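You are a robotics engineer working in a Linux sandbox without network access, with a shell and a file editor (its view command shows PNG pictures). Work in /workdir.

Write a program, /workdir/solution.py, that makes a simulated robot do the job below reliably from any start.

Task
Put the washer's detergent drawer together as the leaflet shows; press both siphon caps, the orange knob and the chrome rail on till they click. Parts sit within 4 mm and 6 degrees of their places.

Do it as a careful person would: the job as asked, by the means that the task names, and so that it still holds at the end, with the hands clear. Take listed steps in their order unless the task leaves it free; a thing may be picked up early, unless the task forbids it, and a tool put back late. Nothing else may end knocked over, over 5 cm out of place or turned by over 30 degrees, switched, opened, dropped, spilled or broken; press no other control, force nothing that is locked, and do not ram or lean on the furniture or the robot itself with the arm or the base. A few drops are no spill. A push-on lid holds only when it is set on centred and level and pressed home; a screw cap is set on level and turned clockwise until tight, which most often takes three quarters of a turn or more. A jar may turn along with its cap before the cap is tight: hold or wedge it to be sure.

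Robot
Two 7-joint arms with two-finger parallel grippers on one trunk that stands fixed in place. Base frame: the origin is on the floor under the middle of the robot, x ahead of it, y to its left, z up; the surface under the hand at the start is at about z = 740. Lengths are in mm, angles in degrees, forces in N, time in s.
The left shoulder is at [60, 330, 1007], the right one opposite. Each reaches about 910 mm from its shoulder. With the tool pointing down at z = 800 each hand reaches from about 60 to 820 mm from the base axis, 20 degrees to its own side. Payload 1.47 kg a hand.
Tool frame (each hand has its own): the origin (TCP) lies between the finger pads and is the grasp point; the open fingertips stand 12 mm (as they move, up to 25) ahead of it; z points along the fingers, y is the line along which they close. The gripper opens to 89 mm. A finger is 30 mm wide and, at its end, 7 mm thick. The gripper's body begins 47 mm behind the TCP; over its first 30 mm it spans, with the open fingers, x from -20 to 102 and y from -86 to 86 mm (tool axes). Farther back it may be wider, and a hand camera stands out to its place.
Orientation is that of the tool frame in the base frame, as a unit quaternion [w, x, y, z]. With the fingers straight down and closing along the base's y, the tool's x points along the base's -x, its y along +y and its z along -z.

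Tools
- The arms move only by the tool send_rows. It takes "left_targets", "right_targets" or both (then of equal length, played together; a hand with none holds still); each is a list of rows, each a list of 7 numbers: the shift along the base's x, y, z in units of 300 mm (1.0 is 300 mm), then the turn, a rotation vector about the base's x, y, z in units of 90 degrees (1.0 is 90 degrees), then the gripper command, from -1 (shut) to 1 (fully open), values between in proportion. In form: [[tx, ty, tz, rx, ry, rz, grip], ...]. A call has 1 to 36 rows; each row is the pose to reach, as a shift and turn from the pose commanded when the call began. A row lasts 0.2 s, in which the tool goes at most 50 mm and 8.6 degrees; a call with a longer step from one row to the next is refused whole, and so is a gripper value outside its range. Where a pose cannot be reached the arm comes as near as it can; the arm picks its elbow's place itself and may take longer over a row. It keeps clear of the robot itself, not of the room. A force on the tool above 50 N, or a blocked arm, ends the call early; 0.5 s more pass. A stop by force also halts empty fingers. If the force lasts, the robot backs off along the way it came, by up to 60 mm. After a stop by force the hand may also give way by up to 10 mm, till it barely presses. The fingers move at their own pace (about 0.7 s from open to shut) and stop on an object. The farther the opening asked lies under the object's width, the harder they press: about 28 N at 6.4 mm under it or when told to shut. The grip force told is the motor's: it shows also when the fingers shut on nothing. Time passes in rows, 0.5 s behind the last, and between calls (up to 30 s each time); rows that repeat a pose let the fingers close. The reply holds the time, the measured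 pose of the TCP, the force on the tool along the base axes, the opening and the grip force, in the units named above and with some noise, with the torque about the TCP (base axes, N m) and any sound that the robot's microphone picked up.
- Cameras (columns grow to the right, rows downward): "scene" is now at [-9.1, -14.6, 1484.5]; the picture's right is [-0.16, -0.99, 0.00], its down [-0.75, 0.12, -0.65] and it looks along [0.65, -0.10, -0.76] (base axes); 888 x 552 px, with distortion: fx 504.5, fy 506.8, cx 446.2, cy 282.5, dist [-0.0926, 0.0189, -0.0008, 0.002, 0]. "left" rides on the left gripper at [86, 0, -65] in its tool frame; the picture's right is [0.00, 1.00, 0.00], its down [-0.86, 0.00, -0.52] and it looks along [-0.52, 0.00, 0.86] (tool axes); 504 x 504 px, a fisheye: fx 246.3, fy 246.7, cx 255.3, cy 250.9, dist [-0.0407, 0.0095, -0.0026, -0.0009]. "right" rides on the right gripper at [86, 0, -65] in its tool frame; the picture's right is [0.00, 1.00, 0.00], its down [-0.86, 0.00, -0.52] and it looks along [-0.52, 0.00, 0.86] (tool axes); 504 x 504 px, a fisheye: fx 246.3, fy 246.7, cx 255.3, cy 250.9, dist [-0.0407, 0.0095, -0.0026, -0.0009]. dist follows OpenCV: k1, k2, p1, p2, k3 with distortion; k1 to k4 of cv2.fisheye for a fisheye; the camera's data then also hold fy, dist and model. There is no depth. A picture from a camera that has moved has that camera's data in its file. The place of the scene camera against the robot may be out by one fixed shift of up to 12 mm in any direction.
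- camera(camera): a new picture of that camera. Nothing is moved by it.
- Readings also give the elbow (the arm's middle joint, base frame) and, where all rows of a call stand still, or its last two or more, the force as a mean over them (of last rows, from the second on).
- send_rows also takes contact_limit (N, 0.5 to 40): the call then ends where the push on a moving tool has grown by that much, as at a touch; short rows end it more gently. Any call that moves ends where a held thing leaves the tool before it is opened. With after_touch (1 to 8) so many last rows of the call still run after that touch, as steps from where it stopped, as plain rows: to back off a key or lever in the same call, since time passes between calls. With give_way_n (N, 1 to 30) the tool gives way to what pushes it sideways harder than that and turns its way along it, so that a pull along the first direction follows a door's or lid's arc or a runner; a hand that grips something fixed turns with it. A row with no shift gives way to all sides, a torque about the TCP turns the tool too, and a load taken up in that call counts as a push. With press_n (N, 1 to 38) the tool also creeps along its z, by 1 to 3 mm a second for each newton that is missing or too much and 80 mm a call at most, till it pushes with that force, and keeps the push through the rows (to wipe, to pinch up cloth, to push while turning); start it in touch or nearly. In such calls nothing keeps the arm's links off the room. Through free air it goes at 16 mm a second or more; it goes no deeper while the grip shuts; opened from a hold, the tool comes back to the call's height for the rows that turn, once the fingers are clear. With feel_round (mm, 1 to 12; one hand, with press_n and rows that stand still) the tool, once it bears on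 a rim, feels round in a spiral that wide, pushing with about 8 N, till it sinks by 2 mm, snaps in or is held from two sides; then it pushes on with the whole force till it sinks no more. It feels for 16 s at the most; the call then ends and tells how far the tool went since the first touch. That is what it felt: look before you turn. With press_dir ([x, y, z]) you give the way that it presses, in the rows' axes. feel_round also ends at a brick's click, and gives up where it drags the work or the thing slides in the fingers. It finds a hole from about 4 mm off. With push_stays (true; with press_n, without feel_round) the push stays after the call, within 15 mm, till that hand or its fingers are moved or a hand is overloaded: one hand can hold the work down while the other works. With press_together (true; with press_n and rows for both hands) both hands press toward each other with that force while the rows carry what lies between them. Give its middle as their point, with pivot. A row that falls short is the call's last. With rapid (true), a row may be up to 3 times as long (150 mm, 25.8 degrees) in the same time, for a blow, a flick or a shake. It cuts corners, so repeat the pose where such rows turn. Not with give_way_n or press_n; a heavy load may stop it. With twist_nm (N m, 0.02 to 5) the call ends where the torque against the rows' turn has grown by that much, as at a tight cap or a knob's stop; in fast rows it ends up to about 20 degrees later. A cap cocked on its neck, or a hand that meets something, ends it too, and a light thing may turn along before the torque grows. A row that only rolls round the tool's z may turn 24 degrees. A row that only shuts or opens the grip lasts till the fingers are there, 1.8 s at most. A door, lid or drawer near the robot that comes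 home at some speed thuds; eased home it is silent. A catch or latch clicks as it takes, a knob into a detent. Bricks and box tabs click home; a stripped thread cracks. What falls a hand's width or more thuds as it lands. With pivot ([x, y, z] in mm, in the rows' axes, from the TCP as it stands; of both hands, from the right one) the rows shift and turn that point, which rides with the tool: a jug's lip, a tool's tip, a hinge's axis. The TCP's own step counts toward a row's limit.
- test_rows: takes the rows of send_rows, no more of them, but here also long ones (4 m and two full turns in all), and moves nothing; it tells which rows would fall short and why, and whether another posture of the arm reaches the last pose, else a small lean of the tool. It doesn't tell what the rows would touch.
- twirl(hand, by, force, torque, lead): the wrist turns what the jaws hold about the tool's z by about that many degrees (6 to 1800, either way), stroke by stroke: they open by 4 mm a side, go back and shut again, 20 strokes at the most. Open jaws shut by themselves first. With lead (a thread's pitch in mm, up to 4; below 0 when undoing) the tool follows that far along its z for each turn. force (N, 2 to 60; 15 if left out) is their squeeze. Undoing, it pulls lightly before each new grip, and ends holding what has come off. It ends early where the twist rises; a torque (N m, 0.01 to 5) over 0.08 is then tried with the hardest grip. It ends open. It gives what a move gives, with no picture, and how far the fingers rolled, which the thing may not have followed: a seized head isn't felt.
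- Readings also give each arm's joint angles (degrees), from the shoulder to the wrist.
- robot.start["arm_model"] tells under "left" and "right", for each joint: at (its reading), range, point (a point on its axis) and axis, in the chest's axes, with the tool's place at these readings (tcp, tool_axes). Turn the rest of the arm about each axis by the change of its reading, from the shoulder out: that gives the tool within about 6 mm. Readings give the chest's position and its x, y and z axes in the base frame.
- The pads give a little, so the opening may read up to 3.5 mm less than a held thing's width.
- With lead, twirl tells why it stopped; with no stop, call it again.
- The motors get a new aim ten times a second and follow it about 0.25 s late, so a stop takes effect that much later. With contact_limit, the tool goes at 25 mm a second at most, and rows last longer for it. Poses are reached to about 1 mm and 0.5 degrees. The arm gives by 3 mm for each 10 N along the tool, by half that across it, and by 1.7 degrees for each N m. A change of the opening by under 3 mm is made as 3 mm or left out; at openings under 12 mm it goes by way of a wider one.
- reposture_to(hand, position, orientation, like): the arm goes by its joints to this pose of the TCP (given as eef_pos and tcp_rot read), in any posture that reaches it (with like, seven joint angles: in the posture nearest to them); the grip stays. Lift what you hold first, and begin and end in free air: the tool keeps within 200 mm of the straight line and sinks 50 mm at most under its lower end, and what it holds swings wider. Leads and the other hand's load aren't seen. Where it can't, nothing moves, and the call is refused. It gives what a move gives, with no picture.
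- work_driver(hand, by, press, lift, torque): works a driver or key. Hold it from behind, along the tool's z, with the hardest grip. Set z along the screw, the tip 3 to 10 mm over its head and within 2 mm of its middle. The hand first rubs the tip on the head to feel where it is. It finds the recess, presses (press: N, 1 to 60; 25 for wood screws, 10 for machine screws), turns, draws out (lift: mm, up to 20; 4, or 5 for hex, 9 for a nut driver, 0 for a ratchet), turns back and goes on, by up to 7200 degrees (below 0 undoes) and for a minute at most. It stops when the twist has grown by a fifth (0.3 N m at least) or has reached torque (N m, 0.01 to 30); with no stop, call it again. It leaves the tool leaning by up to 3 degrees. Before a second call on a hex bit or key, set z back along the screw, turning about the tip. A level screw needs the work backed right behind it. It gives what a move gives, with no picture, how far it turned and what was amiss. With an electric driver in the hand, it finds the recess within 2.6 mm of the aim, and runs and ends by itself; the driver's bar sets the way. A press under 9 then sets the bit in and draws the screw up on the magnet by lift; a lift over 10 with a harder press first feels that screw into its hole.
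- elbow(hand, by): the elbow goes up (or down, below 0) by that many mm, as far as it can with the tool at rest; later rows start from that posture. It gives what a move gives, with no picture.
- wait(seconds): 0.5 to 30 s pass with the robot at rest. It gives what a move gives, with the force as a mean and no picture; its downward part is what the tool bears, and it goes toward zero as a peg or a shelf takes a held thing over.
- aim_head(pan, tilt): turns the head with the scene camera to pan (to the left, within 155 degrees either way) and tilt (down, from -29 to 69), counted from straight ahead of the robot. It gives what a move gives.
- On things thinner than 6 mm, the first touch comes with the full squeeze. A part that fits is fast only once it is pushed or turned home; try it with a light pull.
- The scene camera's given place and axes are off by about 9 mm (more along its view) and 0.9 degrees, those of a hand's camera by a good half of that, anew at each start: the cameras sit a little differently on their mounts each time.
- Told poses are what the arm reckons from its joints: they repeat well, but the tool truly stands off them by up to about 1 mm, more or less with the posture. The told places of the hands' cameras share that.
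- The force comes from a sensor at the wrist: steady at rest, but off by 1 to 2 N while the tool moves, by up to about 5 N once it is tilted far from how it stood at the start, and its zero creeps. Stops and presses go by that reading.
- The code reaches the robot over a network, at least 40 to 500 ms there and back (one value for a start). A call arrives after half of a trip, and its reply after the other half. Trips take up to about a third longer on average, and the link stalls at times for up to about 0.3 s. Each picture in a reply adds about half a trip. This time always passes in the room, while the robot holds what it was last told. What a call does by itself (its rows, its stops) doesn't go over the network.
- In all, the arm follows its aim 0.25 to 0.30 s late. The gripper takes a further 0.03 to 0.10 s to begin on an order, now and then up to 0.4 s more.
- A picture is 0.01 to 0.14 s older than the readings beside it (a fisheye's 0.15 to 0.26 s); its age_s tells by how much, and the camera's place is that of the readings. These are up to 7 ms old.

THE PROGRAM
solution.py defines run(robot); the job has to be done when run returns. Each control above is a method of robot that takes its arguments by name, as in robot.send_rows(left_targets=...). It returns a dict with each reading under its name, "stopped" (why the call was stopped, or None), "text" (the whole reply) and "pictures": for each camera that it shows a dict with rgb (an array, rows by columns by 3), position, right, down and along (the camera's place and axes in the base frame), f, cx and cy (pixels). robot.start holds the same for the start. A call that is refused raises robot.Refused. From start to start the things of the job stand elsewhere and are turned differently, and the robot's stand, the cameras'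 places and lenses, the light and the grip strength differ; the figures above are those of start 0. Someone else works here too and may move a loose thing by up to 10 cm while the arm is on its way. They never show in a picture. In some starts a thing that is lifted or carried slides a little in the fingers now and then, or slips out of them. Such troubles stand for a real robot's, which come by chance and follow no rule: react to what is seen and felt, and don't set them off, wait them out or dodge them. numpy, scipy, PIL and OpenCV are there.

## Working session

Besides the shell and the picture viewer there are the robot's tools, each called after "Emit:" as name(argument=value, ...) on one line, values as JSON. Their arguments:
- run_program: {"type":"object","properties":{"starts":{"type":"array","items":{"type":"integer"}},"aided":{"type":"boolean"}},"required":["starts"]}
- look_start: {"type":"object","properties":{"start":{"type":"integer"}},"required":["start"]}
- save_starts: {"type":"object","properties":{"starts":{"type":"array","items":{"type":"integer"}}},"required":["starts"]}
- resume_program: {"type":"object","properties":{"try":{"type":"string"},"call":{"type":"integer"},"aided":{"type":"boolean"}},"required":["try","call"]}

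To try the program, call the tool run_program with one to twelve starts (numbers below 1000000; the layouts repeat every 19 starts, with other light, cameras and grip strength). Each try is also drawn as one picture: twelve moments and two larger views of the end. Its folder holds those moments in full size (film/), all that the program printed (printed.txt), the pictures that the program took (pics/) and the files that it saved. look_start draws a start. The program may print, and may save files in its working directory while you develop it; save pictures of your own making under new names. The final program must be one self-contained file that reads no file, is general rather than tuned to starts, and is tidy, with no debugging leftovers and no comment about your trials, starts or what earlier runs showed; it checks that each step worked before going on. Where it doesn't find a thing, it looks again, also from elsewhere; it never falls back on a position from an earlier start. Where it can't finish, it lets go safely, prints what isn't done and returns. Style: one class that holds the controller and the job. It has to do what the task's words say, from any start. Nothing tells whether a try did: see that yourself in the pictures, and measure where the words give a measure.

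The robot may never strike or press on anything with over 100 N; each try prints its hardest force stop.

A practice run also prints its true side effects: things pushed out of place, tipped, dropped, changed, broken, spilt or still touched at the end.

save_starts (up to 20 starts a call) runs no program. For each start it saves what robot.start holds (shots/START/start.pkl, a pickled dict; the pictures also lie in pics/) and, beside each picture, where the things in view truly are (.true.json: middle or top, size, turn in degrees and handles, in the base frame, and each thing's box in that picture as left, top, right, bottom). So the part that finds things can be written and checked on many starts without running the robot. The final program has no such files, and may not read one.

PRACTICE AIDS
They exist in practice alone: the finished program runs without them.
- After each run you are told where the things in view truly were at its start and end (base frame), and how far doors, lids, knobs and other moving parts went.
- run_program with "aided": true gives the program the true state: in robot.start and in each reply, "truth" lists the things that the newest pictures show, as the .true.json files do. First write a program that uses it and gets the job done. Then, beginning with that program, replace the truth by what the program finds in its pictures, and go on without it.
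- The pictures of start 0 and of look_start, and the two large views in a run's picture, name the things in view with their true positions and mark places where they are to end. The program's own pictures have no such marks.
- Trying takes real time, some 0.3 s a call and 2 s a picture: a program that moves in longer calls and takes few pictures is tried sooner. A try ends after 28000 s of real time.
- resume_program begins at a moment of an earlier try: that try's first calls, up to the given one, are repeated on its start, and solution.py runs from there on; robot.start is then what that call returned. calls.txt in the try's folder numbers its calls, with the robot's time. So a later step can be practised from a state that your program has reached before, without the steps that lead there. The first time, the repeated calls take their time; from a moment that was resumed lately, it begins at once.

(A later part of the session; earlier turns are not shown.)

Emit:
run_program(starts=[0,1,5,6,12,14])

```text
start 0: the program ran to its end; ended at 138 s after 69 calls; force stops 0; side effects: none; picture: runs/013_start0/film.png
truly, at the start (base frame, mm): detergent drawer shell middle [677.0, -59.0, 769.0], turned -78.0 degrees; liquid gate middle [710.0, 157.0, 775.0], turned -97.0 degrees; drawer divider middle [725.0, 276.0, 775.0], turned -97.0 degrees; prewash insert middle [614.0, -249.0, 773.0], turned -99.0 degrees; softener cover middle [594.0, -383.0, 756.0], turned -9.0 degrees; drawer front panel middle [736.0, -338.0, 782.0], turned -99.0 degrees; blue siphon cap middle [664.0, 208.0, 757.0], turned -72.0 degrees; pink siphon cap middle [549.0, 155.0, 757.0], turned 85.0 degrees; release knob middle [617.0, 299.0, 752.0], turned -97.0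 degrees; chrome grip rail middle [673.0, -329.0, 751.0], turned -99.0 degrees; drawer front tray middle [658.0, -327.0, 749.0], turned -99.0 degrees; drawer insert tray middle [658.0, 223.0, 749.0], turned -97.0 degrees
truly, at the end (base frame, mm): detergent drawer shell middle [677.0, -59.0, 769.0], turned -78.0 degrees; liquid gate middle [710.0, 157.0, 775.0], turned -97.0 degrees; drawer divider middle [725.0, 276.0, 775.0], turned -97.0 degrees; prewash insert middle [614.0, -249.0, 773.0], turned -99.0 degrees; softener cover middle [594.0, -383.0, 756.0], turned -9.0 degrees; drawer front panel middle [736.0, -338.0, 782.0], turned -99.0 degrees; blue siphon cap middle [664.0, 208.0, 757.0], turned -72.0 degrees; pink siphon cap middle [549.0, 155.0, 757.0], turned 85.0 degrees; release knob middle [617.0, 299.0, 752.0], turned -97.0 degrees; chrome grip rail middle [673.0, -329.0, 751.0], turned -99.0 degrees; drawer front tray middle [658.0, -327.0, 749.0], turned -99.0 degrees; drawer insert tray middle [658.0, 223.0, 749.0], turned -97.0 degrees
  5 large shell 0.97 [707.3 -54.2 740. ] -79
  5 large left tray 0.69 [688.4 235.3 740. ] 83
  5 large right tray 0.66 [ 696.5 -330.3  740. ] 81
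  7 large shell 0.97 [684.7 -49.8 740. ] -79
Setback: the shell has been moved.
  16 large shell 0.95 [685.4 -49.7 740. ] -79
  18 large shell 0.96 [685.5 -49.8 740. ] -79
Setback: the shell has been moved.
  27 large shell 0.95 [685.2 -50.2 740. ] -79
  29 large shell 0.95 [685.9 -50.1 740. ] -79
Setback: the shell has been moved.
  38 large shell 0.97 [685.2 -50.2 740. ] -79
  40 large shell 0.96 [685.4 -49.9 740. ] -79
Setback: the shell has been moved.
  49 large shell 0.95 [685.5 -49.9 740. ] -79
  51 large shell 0.96 [685.5 -50.  740. ] -79
Setback: the shell has been moved.
  60 large shell 0.96 [685.8 -50.1 740. ] -79
  62 large shell 0.96 [685.3 -50.1 740. ] -79
Setback: the shell has been moved.
Given up after too many setbacks in one step. Not done: blue cap, pink cap, gate, divider, insert, cover, knob, panel, rail.
end t=138.0 real=170 cpu=23

start 1: the program ran to its end; ended at 1020 s after 512 calls; force stops 0; side effects: none; picture: runs/013_start1/film.png
truly, at the start (base frame, mm): detergent drawer shell middle [604.0, -41.0, 769.0], turned -75.0 degrees; liquid gate middle [662.0, 162.0, 775.0], turned -86.0 degrees; drawer divider middle [655.0, 281.0, 775.0], turned -86.0 degrees; prewash insert middle [557.0, -243.0, 773.0], turned -85.0 degrees; softener cover middle [568.0, -378.0, 756.0], turned 5.0 degrees; drawer front panel middle [696.0, -302.0, 782.0], turned -85.0 degrees; blue siphon cap middle [501.0, 221.0, 757.0], turned 78.0 degrees; pink siphon cap middle [563.0, 137.0, 757.0], turned 114.0 degrees; release knob middle [544.0, 285.0, 752.0], turned -86.0 degrees; chrome grip rail middle [633.0, -307.0, 751.0], turned -85.0 degrees; drawer insert tray middle [598.0, 218.0, 749.0], turned -86.0 degrees; drawer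 front tray middle [618.0, -308.0, 749.0], turned -85.0 degrees
truly, at the end (base frame, mm): detergent drawer shell middle [364.0, -11.0, 769.0], turned 0.0 degrees; liquid gate middle [313.0, -7.0, 775.0], turned 0.0 degrees; drawer divider middle [416.0, 9.0, 775.0], turned 0.0 degrees; prewash insert middle [416.0, -68.0, 773.0], turned -2.0 degrees; softener cover middle [366.0, -55.0, 794.0], turned -1.0 degrees; drawer front panel middle [362.0, -159.0, 751.0], turned 179.0 degrees; blue siphon cap middle [367.0, 58.0, 779.0], turned 168.0 degrees; pink siphon cap middle [416.0, 57.0, 779.0], turned -12.0 degrees; release knob middle [315.0, 75.0, 798.0], turned -35.0 degrees; chrome grip rail middle [366.0, -162.0, 769.0], turned 14.0 degrees; drawer front tray middle [618.0, -308.0, 749.0], turned -85.0 degrees; drawer insert tray middle [599.0, 218.0, 749.0], turned -87.0 degrees; hand towel middle [566.0, -709.0, 1173.0], its own corners [[445.0, -712.0, 1045.0], [684.0, -719.0, 1047.0], [682.0, -696.0, 1055.0], [448.0, -701.0, 1056.0]], 6% lying open
-2.5 740.4] -1
  394 locate panel 0.48 [ 613.6 -390.6  754.6] x-176 z-86 tilt90
  396 locate panel 0.71 [ 688.3 -302.6  782.5] x95 z-162 tilt0
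  398 locate panel 0.63 [ 688.1 -302.9  782.6] x95 z171 tilt0
  401 close panel right [ 692.  -300.6  823.8   94.6   -0.1   12. ] 13.5 13.6
  407 hand panel 0.62 shell 0.89 [0.2 0.2] off [-0.5 -1.9 94.2] [-0.6 -0.2  0.3] slid [-1.   1.2 -2.7]
  410 hand panel 0.62 shell 0.85 [-0.1  0.1] off [-1.   1.2 50.1] [ 0.7  1.  -0.4] slid [-0.2 -0.9  1.8]
  412 down True [0.2 0.2 1.4]
  412 release [0.2 0.2 1.4]
  419 touch 4 True 80.9 [-0.6 -0.2  1. ]
== rail: call 420 t=848.4 real=1186 cpu=68
  422 locate rail 0.77 [ 632.8 -306.4  751.3] x96 z-71 tilt0
  425 locate rail 0.8 [ 632.3 -305.7  751.1] x95 z97 tilt0
  428 close rail right [ 632.3 -305.7  774.3  -85.1    0.     0. ] 22 22.1
  434 hand rail 0.84 shell 0.89 [ 0.4 -0.1] off [ 0.5 -0.9 23.1] [0.6 0.  0.2] slid [ 0.9  0.7 -0.4]
  437 hand rail 0.84 shell 0.86 [-0.1  0. ] off [ 0.1  0.7 14.2] [ 0.7 -0.2  0.3] slid [0.1 0.  0. ]
  439 down True [0.5 0.5 2.3]
  439 release [0.5 0.5 2.3]
  445 touch 4 False 81.2 [-0.4 -0.4  0.2]
Setback: the rail is not home.
  452 large shell 0.76 [363.   -2.  740.4] 0
  454 locate rail 0.62 [ 362.9 -115.8  827.3] x-0 z-90 tilt3
  456 locate rail 0.41 [ 362.7 -115.8  828.3] x-1 z-24 tilt3
Setback: the rail is gone from where it was.
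  461 large shell 0.79 [363.3  -2.2 740.4] 0
  463 locate rail 0.6 [ 318.2 -181.7  744.4] x-1 z-169 tilt4
Setback: there is no room to take the rail.
  468 large shell 0.78 [363.3  -2.5 740.4] 0
  470 locate rail 0.84 [ 350.6 -273.   749.7] x167 z82 tilt14
  473 locate rail 0.77 [ 350.2 -273.   748.1] x166 z73 tilt9
  476 close rail right [ 351.1 -269.6  771.   -13.7   -8.6   -0. ] 22 22.8
  482 hand rail 0.71 shell 0.87 [-0.1 -0.2] off [ 0.2 -0.2 23.2] [ 1.8 -0.6 -0.6] slid [ 0.2  1.1 -1.1]
  485 hand rail 0.78 shell 0.86 [0.1 0. ] off [-0.  -0.4 13.8] [0.6 0.5 0.2] slid [ 0.1 -0.6  0.2]
  487 down False [ 0.   0.2 -6.3]
  487 release [ 0.   0.2 -6.3]
  493 touch 4 False 80.7 [-0.4 -0.2  0.2]
Setback: the rail is not home.
  500 large shell 0.75 [363.4  -2.3 740.4] 0
  502 locate rail 0.76 [ 369.8 -165.1  744.6] x15 z157 tilt10
Setback: there is no room to take the rail.
  507 large shell 0.79 [363.3  -2.5 740.4] 0
  509 locate rail 0.83 [ 368.2 -162.2  753.9] x15 z139 tilt4
Setback: there is no room to take the rail.
Given up after too many setbacks in one step. Not done: rail.
end t=1019.9 real=1443 cpu=91

start 5: the program ran to its end; ended at 998 s after 478 calls; force stops 0; side effects: none; picture: runs/013_start5/film.png
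truly, at the start (base frame, mm): detergent drawer shell middle [686.0, -68.0, 769.0], turned -91.0 degrees; liquid gate middle [779.0, 124.0, 775.0], turned -80.0 degrees; drawer divider middle [758.0, 242.0, 775.0], turned -80.0 degrees; prewash insert middle [663.0, -269.0, 773.0], turned -95.0 degrees; softener cover middle [651.0, -403.0, 756.0], turned -5.0 degrees; drawer front panel middle [790.0, -350.0, 782.0], turned -95.0 degrees; blue siphon cap middle [644.0, 111.0, 756.0], turned -22.0 degrees; pink siphon cap middle [629.0, 178.0, 757.0], turned -122.0 degrees; release knob middle [648.0, 233.0, 752.0], turned -80.0 degrees; chrome grip rail middle [726.0, -344.0, 751.0], turned -95.0 degrees; drawer front tray middle [711.0, -343.0, 749.0], turned -95.0 degrees
truly, at the end (base frame, mm): detergent drawer shell middle [440.0, -11.0, 769.0], turned 0.0 degrees; liquid gate middle [391.0, -6.0, 775.0], turned 0.0 degrees; drawer divider middle [494.0, 9.0, 775.0], turned 0.0 degrees; prewash insert middle [663.0, -269.0, 773.0], turned -95.0 degrees; softener cover middle [651.0, -403.0, 756.0], turned -5.0 degrees; drawer front panel middle [790.0, -350.0, 782.0], turned -95.0 degrees; blue siphon cap middle [444.0, 58.0, 779.0], turned 145.0 degrees; pink siphon cap middle [494.0, 58.0, 779.0], turned -12.0 degrees; release knob middle [648.0, 230.0, 752.0], turned -78.0 degrees; chrome grip rail middle [726.0, -344.0, 751.0], turned -95.0 degrees; drawer front tray middle [711.0, -343.0, 749.0], turned -95.0 degrees; drawer insert tray middle [711.0, 171.0, 749.0], turned -78.0 degrees
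e
  314 locate insert 0.0 None
  316 locate insert 0.0 None
  318 locate insert 0.0 None
  321 locate insert 0.0 None
  323 locate insert 0.0 None
  325 locate insert 0.0 None
  327 locate insert 0.0 None
  329 locate insert 0.0 None
  331 locate insert 0.0 None
Setback: the insert is not to be seen.
  336 large shell 0.97 [440.9  -1.8 740.1] 0
  338 locate insert 0.0 None
  340 locate insert 0.0 None
  342 locate insert 0.0 None
  344 locate insert 0.0 None
  346 locate insert 0.0 None
  348 locate insert 0.0 None
  350 locate insert 0.0 None
  352 locate insert 0.0 None
  354 locate insert 0.0 None
  356 locate insert 0.0 None
  358 locate insert 0.0 None
  360 locate insert 0.0 None
  362 locate insert 0.0 None
  364 locate insert 0.0 None
  366 locate insert 0.0 None
  369 locate insert 0.0 None
  371 locate insert 0.0 None
  373 locate insert 0.0 None
  375 locate insert 0.0 None
  377 locate insert 0.0 None
  379 locate insert 0.0 None
Setback: the insert is not to be seen.
  384 large shell 0.98 [441.1  -2.  740.1] 0
  386 locate insert 0.0 None
  388 locate insert 0.0 None
  390 locate insert 0.0 None
  392 locate insert 0.0 None
  394 locate insert 0.0 None
  396 locate insert 0.0 None
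  398 locate insert 0.0 None
  400 locate insert 0.0 None
  402 locate insert 0.0 None
  404 locate insert 0.0 None
  406 locate insert 0.0 None
  408 locate insert 0.0 None
  410 locate insert 0.0 None
  412 locate insert 0.0 None
  414 locate insert 0.0 None
  417 locate insert 0.0 None
  419 locate insert 0.0 None
  421 locate insert 0.0 None
  423 locate insert 0.0 None
  425 locate insert 0.0 None
  427 locate insert 0.0 None
Setback: the insert is not to be seen.
  432 large shell 0.99 [441.2  -2.2 740.1] 0
  434 locate insert 0.0 None
  436 locate insert 0.0 None
  438 locate insert 0.0 None
  440 locate insert 0.0 None
  442 locate insert 0.0 None
  444 locate insert 0.0 None
  446 locate insert 0.0 None
  448 locate insert 0.0 None
  450 locate insert 0.0 None
  452 locate insert 0.0 None
  454 locate insert 0.0 None
  456 locate insert 0.0 None
  458 locate insert 0.0 None
  460 locate insert 0.0 None
  462 locate insert 0.0 None
  465 locate insert 0.0 None
  467 locate insert 0.0 None
  469 locate insert 0.0 None
  471 locate insert 0.0 None
  473 locate insert 0.0 None
  475 locate insert 0.0 None
Setback: the insert is not to be seen.
Given up after too many setbacks in one step. Not done: insert, cover, knob, panel, rail.
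end t=997.4 real=1260 cpu=93

start 6: the program ran to its end; ended at 716 s after 387 calls; force stops 0; side effects: none; picture: runs/013_start6/film.png
truly, at the start (base frame, mm): detergent drawer shell middle [576.0, -14.0, 769.0], turned 82.0 degrees; liquid gate middle [661.0, 172.0, 775.0], turned -90.0 degrees; drawer divider middle [661.0, 292.0, 775.0], turned -90.0 degrees; prewash insert middle [553.0, -207.0, 773.0], turned -84.0 degrees; softener cover middle [568.0, -342.0, 756.0], turned 6.0 degrees; drawer front panel middle [694.0, -262.0, 782.0], turned -84.0 degrees; blue siphon cap middle [521.0, 204.0, 757.0], turned 124.0 degrees; pink siphon cap middle [574.0, 250.0, 757.0], turned 14.0 degrees; release knob middle [551.0, 302.0, 752.0], turned -90.0 degrees; chrome grip rail middle [630.0, -269.0, 751.0], turned -84.0 degrees; drawer insert tray middle [601.0, 232.0, 749.0], turned -90.0 degrees
truly, at the end (base frame, mm): detergent drawer shell middle [365.0, -48.0, 769.0], turned 1.0 degrees; liquid gate middle [315.0, -44.0, 775.0], turned 1.0 degrees; drawer divider middle [417.0, -26.0, 775.0], turned 1.0 degrees; prewash insert middle [418.0, -102.0, 773.0], turned 1.0 degrees; softener cover middle [369.0, -92.0, 794.0], turned 1.0 degrees; drawer front panel middle [372.0, -229.0, 751.0], turned -178.0 degrees; blue siphon cap middle [367.0, 21.0, 779.0], turned -10.0 degrees; pink siphon cap middle [416.0, 22.0, 779.0], turned -10.0 degrees; release knob middle [314.0, 38.0, 798.0], turned -31.0 degrees; chrome grip rail middle [373.0, -268.0, 755.0], turned 2.0 degrees; drawer front tray middle [616.0, -271.0, 749.0], turned -84.0 degrees; drawer insert tray middle [601.0, 232.0, 749.0], turned -89.0 degrees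; hand towel middle [566.0, -709.0, 1173.0], its own corners [[445.0, -712.0, 1045.0], [684.0, -719.0, 1047.0], [682.0, -696.0, 1055.0], [448.0, -701.0, 1056.0]], 6% lying open
 277 down True [ 0.  -1.   8.3]
  280 hand knob 0.67 shell 0.84 [ 0.4 -0.4] off [ 0.5  1.9 15.7] [ 7.6 -7.4 -0.3] slid [ 1.6 -0.6 -0.6]
  283 hand knob 0.66 shell 0.83 [0.  0.1] off [-0.9  0.3 15.7] [-1.4  1.4  0.2] slid [-0.6 -0.1 -0.3]
  286 hand knob 0.66 shell 0.85 [0.2 0.1] off [ 0.5 -0.3 14.3] [ 0.2 -0.1 -0.3] slid [0.8 0.2 0.3]
  289 down True [ 0.5 -1.   9.5]
  292 hand knob 0.65 shell 0.85 [ 0.4 -0.5] off [-0.9  0.8 15.4] [ 0.6 -0.1  0.3] slid [ 0.   0.3 -0.3]
  295 down False [0.1 0.3 2.9]
  295 release [0.1 0.3 2.9]
  302 touch 4 True 66.9 [1.1 0.3 0.2]
  [303 t=529.4] heard: snap | stopped 
  303 touch 38 True 65.9 [0.  1.7 3.8]
== panel: call 304 t=531.3 real=779 cpu=28
  306 locate panel 0.53 [ 708.6 -259.8  781.9] x-84 z-177 tilt1
  308 locate panel 0.7 [ 686.1 -263.3  782.1] x96 z172 tilt0
  310 locate panel 0.44 [ 686.6 -263.4  782.3] x96 z123 tilt0
Setback: the panel is gone from where it was.
  317 large shell 0.76 [365.1 -38.5 740.1] 1
  319 locate panel 0.35 [ 687.3 -262.9  782.2] x96 z148 tilt0
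  321 locate panel 0.69 [ 686.6 -263.4  782.1] x96 z-175 tilt0
  323 locate panel 0.54 [ 597.  -188.5  754.9] x6 z96 tilt90
Setback: the panel is gone from where it was.
  328 large shell 0.77 [365.4 -38.3 740.1] 1
  330 locate panel 0.51 [ 708.5 -260.2  781.9] x-84 z-176 tilt0
  332 locate panel 0.7 [ 686.3 -263.1  782.3] x96 z177 tilt0
  334 locate panel 0.58 [ 686.6 -263.1  782.2] x96 z-13 tilt0
  337 close panel right [ 690.4 -260.8  823.5   96.2    0.    12. ] 13.5 13.7
  343 hand panel 0.65 shell 0.82 [-0.5 -0.2] off [-1.5 -0.8 87.8] [ 0.2  1.1 -0. ] slid [-0.6  0.3  4.2]
  346 hand panel 0.66 shell 0.84 [-0.1  0. ] off [-0.1 -0.2 52.2] [-0.1  0.   0.1] slid [-0.1  0.3  0.3]
  348 down True [1.1 0.2 1. ]
  348 release [1.1 0.2 1. ]
  355 touch 4 True 80.8 [-0.2  0.1  0.4]
== rail: call 356 t=663.7 real=984 cpu=67
  358 locate rail 0.62 [ 631.6 -268.8  751. ] x97 z-111 tilt0
  361 locate rail 0.75 [ 630.7 -267.6  750.9] x96 z93 tilt0
  364 close rail right [ 630.7 -267.6  774.   -83.5   -0.    -0. ] 22 22.1
  370 hand rail 0.86 shell 0.85 [-0.5 -0.6] off [ 3.4 -0.6 21.6] [ 1.6 -0.2  0.4] slid [3.2 0.4 0.4]
  373 hand rail 0.85 shell 0.82 [-0. -0.] off [ 0.7  0.7 14.5] [ 0.7 -0.4  0.3] slid [ 0.4 -0.2 -0.2]
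  375 down True [0.8 1.2 2.2]
  375 release [0.8 1.2 2.2]
  381 touch 4 True 90.4 [-0.7  0.1  0.5]
  [382 t=704.9] heard: snap | stopped 
  382 touch 38 True 89.3 [-0.2 -0.2  2.3]
The drawer is put together.
end t=715.6 real=1062 cpu=69

start 12: the program ran to its end; ended at 848 s after 402 calls; force stops 0; side effects: none; picture: runs/013_start12/film.png
truly, at the start (base frame, mm): detergent drawer shell middle [667.0, -39.0, 769.0], turned -68.0 degrees; liquid gate middle [772.0, 173.0, 775.0], turned -90.0 degrees; drawer divider middle [773.0, 293.0, 775.0], turned -90.0 degrees; prewash insert middle [655.0, -243.0, 773.0], turned -86.0 degrees; softener cover middle [664.0, -378.0, 756.0], turned 4.0 degrees; drawer front panel middle [793.0, -304.0, 782.0], turned -86.0 degrees; blue siphon cap middle [705.0, 153.0, 757.0], turned -100.0 degrees; pink siphon cap middle [627.0, 217.0, 757.0], turned -178.0 degrees; release knob middle [663.0, 303.0, 752.0], turned -90.0 degrees; chrome grip rail middle [729.0, -308.0, 751.0], turned -86.0 degrees; drawer front tray middle [714.0, -309.0, 749.0], turned -86.0 degrees; drawer insert tray middle [712.0, 233.0, 749.0], turned -90.0 degrees
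truly, at the end (base frame, mm): detergent drawer shell middle [434.0, -9.0, 769.0], turned 0.0 degrees; liquid gate middle [384.0, -5.0, 775.0], turned 0.0 degrees; drawer divider middle [486.0, 12.0, 775.0], turned 0.0 degrees; prewash insert middle [655.0, -243.0, 773.0], turned -86.0 degrees; softener cover middle [664.0, -378.0, 756.0], turned 4.0 degrees; drawer front panel middle [793.0, -304.0, 782.0], turned -86.0 degrees; blue siphon cap middle [437.0, 60.0, 779.0], turned -12.0 degrees; pink siphon cap middle [486.0, 60.0, 779.0], turned -16.0 degrees; release knob middle [664.0, 302.0, 752.0], turned -90.0 degrees; chrome grip rail middle [729.0, -308.0, 751.0], turned -86.0 degrees; drawer front tray middle [714.0, -309.0, 749.0], turned -86.0 degrees; drawer insert tray middle [714.0, 232.0, 749.0], turned -90.0 degrees; hand towel middle [666.0, -709.0, 1173.0], its own corners [[545.0, -712.0, 1045.0], [784.0, -719.0, 1047.0], [782.0, -696.0, 1055.0], [548.0, -701.0, 1056.0]], 6% lying open
0.7 741. ] 0
  338 locate insert 0.07 [ 654.5 -250.   768.1] x-170 z94 tilt90
  340 locate insert 0.02 [ 649.5 -253.9  768.1] x-180 z88 tilt90
  342 locate insert 0.02 [ 659.9 -250.7  768.1] x-171 z94 tilt90
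  344 locate insert 0.02 [ 657.5 -259.8  768.1] x180 z85 tilt90
  346 locate insert 0.0 [ 656.7 -252.7  768.1] x-177 z89 tilt90
  348 locate insert 0.01 [ 656.2 -258.4  768.1] x-166 z94 tilt90
  350 locate insert 0.0 [ 654.3 -251.6  768.1] x-175 z91 tilt90
  352 locate insert 0.03 [ 667.8 -258.4  768.1] x-179 z85 tilt90
  354 locate insert 0.0 [ 653.4 -251.6  768.1] x-175 z91 tilt90
  356 locate insert 0.16 [ 660.1 -255.7  768.1] x-172 z93 tilt90
  358 locate insert 0.1 [ 653.3 -255.4  768.1] x-174 z89 tilt90
  360 locate insert 0.02 [ 657.2 -243.   768.1] x-180 z84 tilt90
  362 locate insert 0.1 [ 653.6 -236.7  768.1] x-170 z94 tilt90
  364 locate insert 0.11 [ 652.8 -250.4  768.1] x-159 z95 tilt90
  [365 t=770.0] right hand out of reach, approached as far as the arm can: row 10 (row 10: the arm would meet the robot's body; short by 28.0 mm and 0.0 degrees)[-152.3, 58.0, 135.9, 173.5, -61.8, 35.3, 36.5]
Setback: the right hand does not reach that far.
  370 large shell 0.98 [433.4  -0.9 741. ] 0
  372 locate insert 0.1 [ 654.6 -250.2  768.1] x-169 z94 tilt90
  374 locate insert 0.01 [ 653.1 -251.5  768.1] x-171 z94 tilt90
  376 locate insert 0.01 [ 660.2 -250.8  768.1] x-170 z95 tilt90
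  378 locate insert 0.02 [ 659.  -255.6  768.1] x-172 z91 tilt90
  380 locate insert 0.0 [ 659.4 -253.5  768.1] x-179 z87 tilt90
  382 locate insert 0.01 [ 656.1 -258.1  768.1] x-171 z94 tilt90
  384 locate insert 0.0 [ 653.4 -251.6  768.1] x-175 z91 tilt90
  386 locate insert 0.01 [ 665.2 -255.1  768.1] x168 z83 tilt90
  388 locate insert 0.02 [ 653.2 -241.8  768.1] x-170 z93 tilt90
  390 locate insert 0.16 [ 660.7 -255.2  768.1] x-167 z95 tilt90
  392 locate insert 0.1 [ 651.5 -255.2  768.1] x-172 z89 tilt90
  394 locate insert 0.02 [ 660.3 -240.9  768.1] x-177 z86 tilt90
  396 locate insert 0.12 [ 651.2 -236.7  768.1] x-172 z94 tilt90
  398 locate insert 0.05 [ 653.4 -250.2  768.1] x-163 z94 tilt90
  [399 t=840.8] right hand out of reach, approached as far as the arm can: row 9 (row 9: the arm would meet the robot's body; short by 10.0 mm and 0.0 degrees)[-152.4, 57.9, 135.0, 172.9, -60.9, 35.5, 34.3]
Setback: the right hand does not reach that far.
Given up after too many setbacks in one step. Not done: insert, cover, knob, panel, rail.
end t=848.2 real=1083 cpu=81

start 14: the program ran to its end; ended at 219 s after 122 calls; force stops 0; side effects: dose bleach is still touched; picture: runs/013_start14/film.png
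truly, at the start (base frame, mm): detergent drawer shell middle [630.0, 0.0, 769.0], turned 91.0 degrees; liquid gate middle [665.0, 222.0, 775.0], turned -94.0 degrees; drawer divider middle [674.0, 341.0, 775.0], turned -94.0 degrees; prewash insert middle [560.0, -169.0, 773.0], turned -96.0 degrees; softener cover middle [545.0, -303.0, 756.0], turned -6.0 degrees; drawer front panel middle [686.0, -253.0, 782.0], turned -96.0 degrees; blue siphon cap middle [510.0, 299.0, 757.0], turned -110.0 degrees; pink siphon cap middle [630.0, 315.0, 757.0], turned -134.0 degrees; release knob middle [565.0, 359.0, 752.0], turned -94.0 degrees; chrome grip rail middle [622.0, -246.0, 751.0], turned -96.0 degrees; drawer insert tray middle [609.0, 286.0, 749.0], turned -94.0 degrees
truly, at the end (base frame, mm): detergent drawer shell middle [387.0, -6.0, 769.0], turned 0.0 degrees; liquid gate middle [665.0, 222.0, 775.0], turned -94.0 degrees; drawer divider middle [674.0, 341.0, 775.0], turned -94.0 degrees; prewash insert middle [560.0, -169.0, 773.0], turned -96.0 degrees; softener cover middle [545.0, -303.0, 756.0], turned -6.0 degrees; drawer front panel middle [686.0, -253.0, 782.0], turned -96.0 degrees; blue siphon cap middle [390.0, 63.0, 779.0], turned -10.0 degrees; pink siphon cap middle [421.0, 375.0, 980.0], turned 16.0 degrees; release knob middle [565.0, 359.0, 752.0], turned -94.0 degrees; chrome grip rail middle [622.0, -246.0, 751.0], turned -96.0 degrees; drawer insert tray middle [609.0, 286.0, 749.0], turned -94.0 degrees; drawer front tray middle [607.0, -245.0, 749.0], turned -96.0 degrees; hand towel middle [566.0, -658.0, 1173.0], its own corners [[445.0, -662.0, 1045.0], [684.0, -669.0, 1047.0], [682.0, -646.0, 1055.0], [448.0, -651.0, 1056.0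]], 6% lying open
9 740. ] 86
  6 large right tray 0.64 [ 616.4 -255.4  740. ] 83
  8 large shell 0.97 [618.7   5.2 740. ] 92
  11 refit 0.93 [-3.1 -0.2]
  18 touch 4 True 30.6 [ 0.1 -0.1 -2.7]
  22 large shell 0.99 [384.9   9.8 740. ] 1
  25 touch 3 True 49.9 [-0.1 -0.3  0.6]
  cal right [ 3.04 -0.26 10.24 -0.1   0.28  0.8 ] [384.76   5.2  739.9    0.     0.    -0.18]
  cal left [-1.13  2.38  0.75  0.13  0.46  0.43] [386.24   5.65 739.9    0.     0.     0.12]
== blue cap: call 43 t=91.1 real=127 cpu=9
  45 locate blue cap 0.97 [509.6 298.9 757.1] x69 z68 tilt84
  48 locate blue cap 0.91 [510.8 299.5 758. ] x76 z69 tilt90
  51 close blue cap left [516.7 315.4 780.1  69.4  -0.   -0. ] 26 25.9
  61 locate blue cap 0.83 [389.3 193.5 753.4] x-57 z103 tilt89
  64 locate blue cap 0.88 [389.2 192.6 752.4] x-78 z103 tilt89
  67 close blue cap left [382.7 220.5 769.3 -77.    0.  -55. ] 26 25.5
  73 hand blue cap 0.62 shell 0.85 [-1.   0.6] off [ 0.  -0.8 85.4] [-0.9  1.1  0.3] slid [-1.5 -0.7 -0.6]
  76 hand blue cap 0.68 shell 0.84 [-0.1 -0. ] off [ 0.5  0.7 42.5] [-0.4 -1.5  0.3] slid [1.  0.  0.3]
  79 hand blue cap 0.66 shell 0.83 [0.  0.1] off [ 0.3 -0.1 44.1] [-0.3  0.  -0.3] slid [ 0.  -0.3 -0. ]
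  81 down False [-0.3 -0.5  6.5]
  81 release [-0.3 -0.5  6.5]
  86 refit 0.89 [ 1.4 -1.6]
  88 touch 4 True 67.4 [0.  0.4 0.3]
  [89 t=173.3] heard: snap | stopped 
  89 touch 38 True 66.0 [-0.5  0.   1. ]
== pink cap: call 90 t=175.1 real=245 cpu=11
  93 locate pink cap 0.83 [630.4 316.2 759. ] x8 z46 tilt89
  96 locate pink cap 0.93 [630.3 315.  759.9] x5 z46 tilt89
  99 close pink cap left [634.  318.8 776.8  45.8  -0.  -55. ] 26 25.9
  [103 t=197.5] left hand out of reach, approached as far as the arm can: row 5 (row 5: joint 1, 7 at its end (1 is at the shoulder); short by 15.0 mm and 0.0 degrees)[175.2, -40.5, -128.1, 113.4, -47.9, 102.4, 175.5]
Setback: the left hand does not reach that far.
Setback: it found no way there; nothing moved.
Setback: it found no way there; nothing moved.
Setback: it found no way there; nothing moved.
Setback: it found no way there; nothing moved.
Setback: it found no way there; nothing moved.
Given up after too many setbacks in one step. Not done: pink cap, gate, divider, insert, cover, knob, panel, rail.
  [113 t=213.6] left hand out of reach, approached as far as the arm can: row 5 (row 5: joint 1, 7 at its end (1 is at the shoulder); short by 9.0 mm and 0.0 degrees)[175.3, -41.2, -128.5, 113.3, -48.2, 102.0, 175.5]
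end t=218.4 real=315 cpu=12
```

```bash
cd /workdir && cat build.sh pr.sh && cat src/1_geom.py
```

```text
#!/bin/bash
cd /workdir; cat src/[0-9]*.py > main.py; python3 -c "import ast;ast.parse(open('main.py').read())"
#!/bin/bash
for d in /workdir/runs/$1*; do echo "## $d"; cut -c1-${2:-260} $d/printed.txt | grep -v -E '^(left_|right_|chest|head pan|left j|right j|    )'; done
"""Assembles the washer's detergent drawer in the order of its leaflet.

The drawer shell is first set down where both hands reach it. Each part is then found by fitting
a model of its outline to the pictures, picked up, measured against the shell by both hand cameras,
lowered into its place by touch, pressed home where it snaps on, and checked.

Lengths are in mm, angles in degrees, poses are 4 x 4 matrices. A part's own frame has its origin
in the middle of its underside, with the axes of the shell: x right, y to the back, z up.
"""
import re
from collections import namedtuple
from contextlib import suppress
from functools import cache
from itertools import product

import cv2
import numpy as np
from scipy.spatial import ConvexHull
from scipy.spatial.transform import Rotation

# ---------------------------------------------------------------- poses

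X, Y, Z = np.eye(3)


def frame(position=(0, 0, 0), axes=np.eye(3)):
    pose = np.eye(4)
    pose[:3, :3], pose[:3, 3] = axes, position
    return pose


def spin(vector):
    return Rotation.from_rotvec(np.asarray(vector, float), degrees=True).as_matrix()


def spin_vector(axes):
    return Rotation.from_matrix(axes[:3, :3]).as_rotvec(degrees=True)


def level(x, y, z, yaw=0.0):
    return frame((x, y, z), spin(Z * yaw))


def shifted(pose, shift):
    return frame(pose[:3, 3] + shift, pose[:3, :3])


def moved(pose, points):
    return np.asarray(points, float) @ pose[:3, :3].T + pose[:3, 3]


def nudged(pose, step, centre):
    """The pose shifted by step[:3] and turned by step[3:6] about centre, all in base axes."""
    turn = spin(step[3:6])
    return frame(turn @ (pose[:3, 3] - centre) + centre + step[:3], turn @ pose[:3, :3])


def unit(vector):
    return vector / (np.linalg.norm(vector, axis=-1, keepdims=True) + 1e-12)


def wrap(angle):
    return (angle + 180) % 360 - 180


def bearing(vector):
    return np.degrees(np.arctan2(vector[1], vector[0]))


def angle_between(a, b):
    return np.degrees(np.arccos(np.clip(unit(a) @ unit(b), -1, 1)))


def turn_onto(a, b):
    """The rotation vector that takes the direction a onto b."""
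    return unit(np.cross(a, b)) * angle_between(a, b)


inverse = np.linalg.inv
length = np.linalg.norm

# ---------------------------------------------------------------- shapes: unions of convex solids

Shape = namedtuple("Shape", "solids planes corners centre points tangents face_a face_b")


def box(xs, ys, zs, bevel=0.0):
    corners = np.array(list(product(xs, ys, zs)), float)
    inward = bevel * np.sign(corners.mean(0) - corners)
    return np.vstack([corners + inward * keep for keep in 1 - np.eye(3)]) if bevel else corners


def lathe(profile, step=12):
    angles = np.radians(np.arange(0, 360, step))
    return np.array([(r * np.cos(a), r * np.sin(a), z) for r, z in profile for a in angles])


def rounded(half_x, half_y, radius, profile):
    ring = lathe([(radius - inset, z) for inset, z in profile], step=30)
    return np.vstack([np.abs(ring) * [sx, sy, 1] + [sx * (half_x - radius), sy * (half_y - radius), 0]
                      for sx, sy in product((1, -1), (1, -1))])


def planes_of(solid):
    return np.unique(ConvexHull(solid).equations.round(5), axis=0)


def planes_at(pose, planes):
    to_own = inverse(pose)
    return [faces @ to_own for faces in planes]


def clearance(points, planes):
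    """For each point, about how far it lies outside the nearest solid."""
    return np.min([(points @ faces[:, :3].T + faces[:, 3]).max(1) for faces in planes], axis=0)


def shape(*solids, spacing=2.0):
    """Samples the outer edges of the solids, with the normals of the two faces at each."""
    planes = [planes_of(solid) for solid in solids]
    samples = []
    for solid in solids:
        hull = ConvexHull(solid)
        for i, neighbours in enumerate(hull.neighbors):
            for k, j in enumerate(neighbours):
                a, b = hull.equations[[i, j], :3]
                if j > i and a @ b < 0.9999:
                    start, end = solid[np.delete(hull.simplices[i], k)]
                    count = max(1, round(length(end - start) / spacing))
                    samples += [(start + (end - start) * (n + 0.5) / count, unit(end - start), a, b)
                                for n in range(count)]
    points, tangents, a, b = np.array(samples).transpose(1, 0, 2)
    outer = (clearance(points + 0.4 * a - 0.2 * b, planes) > 0) & (clearance(points + 0.4 * b - 0.2 * a, planes) > 0)
    corners = np.vstack(solids)
    centre = (corners.min(0) + corners.max(0)) / 2
    return Shape(solids, planes, corners, centre, points[outer], tangents[outer], a[outer], b[outer])


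def slide_plate(half):
    return shape(box((-half, half), (-1.75, 1.75), (0, 45)), box((-12.8, 12.8), (-5.9, 5.9), (45, 61.2), 1))


CAP = shape(lathe([(9.4, 0), (9.4, 29)]), lathe([(9.4, 29), (13.4, 35), (13.4, 52.5), (12, 54)]))
TRAY_PARTS = shape(box((-125, 125), (-120, 120), (0, 4)),
                   *[box((-125, 125), (side * 115, side * 120), (0, 10.5)) for side in (1, -1)],
                   *[box((side * 120, side * 125), (-120, 120), (0, 10.5)) for side in (1, -1)])
TRAY = shape(box((-124.5, 124.5), (-119.5, 119.5), (0, 10.5)), spacing=6)._replace(
    solids=TRAY_PARTS.solids, planes=TRAY_PARTS.planes)
SHAPES = {
    "shell": shape(
        box((-80, 80), (-100, -97.5), (0, 50)), box((-80, 80), (97.5, 100), (0, 50)),
        *[box((x - 1.25, x + 1.25), (-97.5, 97.5), (0, 50)) for x in (-78.75, -20.25, 26.75, 78.75)],
        box((-19, 25.5), (-8.5, -6), (0, 50)), box((28, 77.5), (-32.5, -30), (0, 30)),
        box((-77.5, -21.5), (56, 97.5), (47.5, 50)), box((-75, 75), (-118, -100), (0, 2.5)),
        box((-57, -43), (-107, -100), (2.5, 44)), box((43, 57), (-107, -100), (2.5, 44)), spacing=3),
    "left tray": TRAY,
    "right tray": TRAY,
    "blue cap": CAP,
    "pink cap": CAP,
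    "gate": slide_plate(26.6),
    "divider": slide_plate(23.7),
    "insert": shape(rounded(23.1, 30, 5, [(1.2, 0), (0, 5), (0, 58)])),
    "cover": shape(box((-21, 21), (-43, 43), (0, 9)), box((-24.3, 24.3), (-46, 46), (9, 11.4)),
                   box((-7, 7), (-15, 15), (11.4, 25), 1)),
    "knob": shape(lathe([(12, 0), (12, 13.8), (10, 16)])),
    "panel": shape(box((-94.7, 94.7), (-6.3, 6.3), (0, 68.5)), box((-39, 39), (-3, 3), (68.5, 75.7)),
                   box((-62, -38), (6.3, 14.5), (0, 46)), box((38, 62), (6.3, 14.5), (0, 46)), spacing=3),
    "rail": shape(box((-54.2, 54.2), (-10.4, 10.4), (0, 13.8))),
}
```

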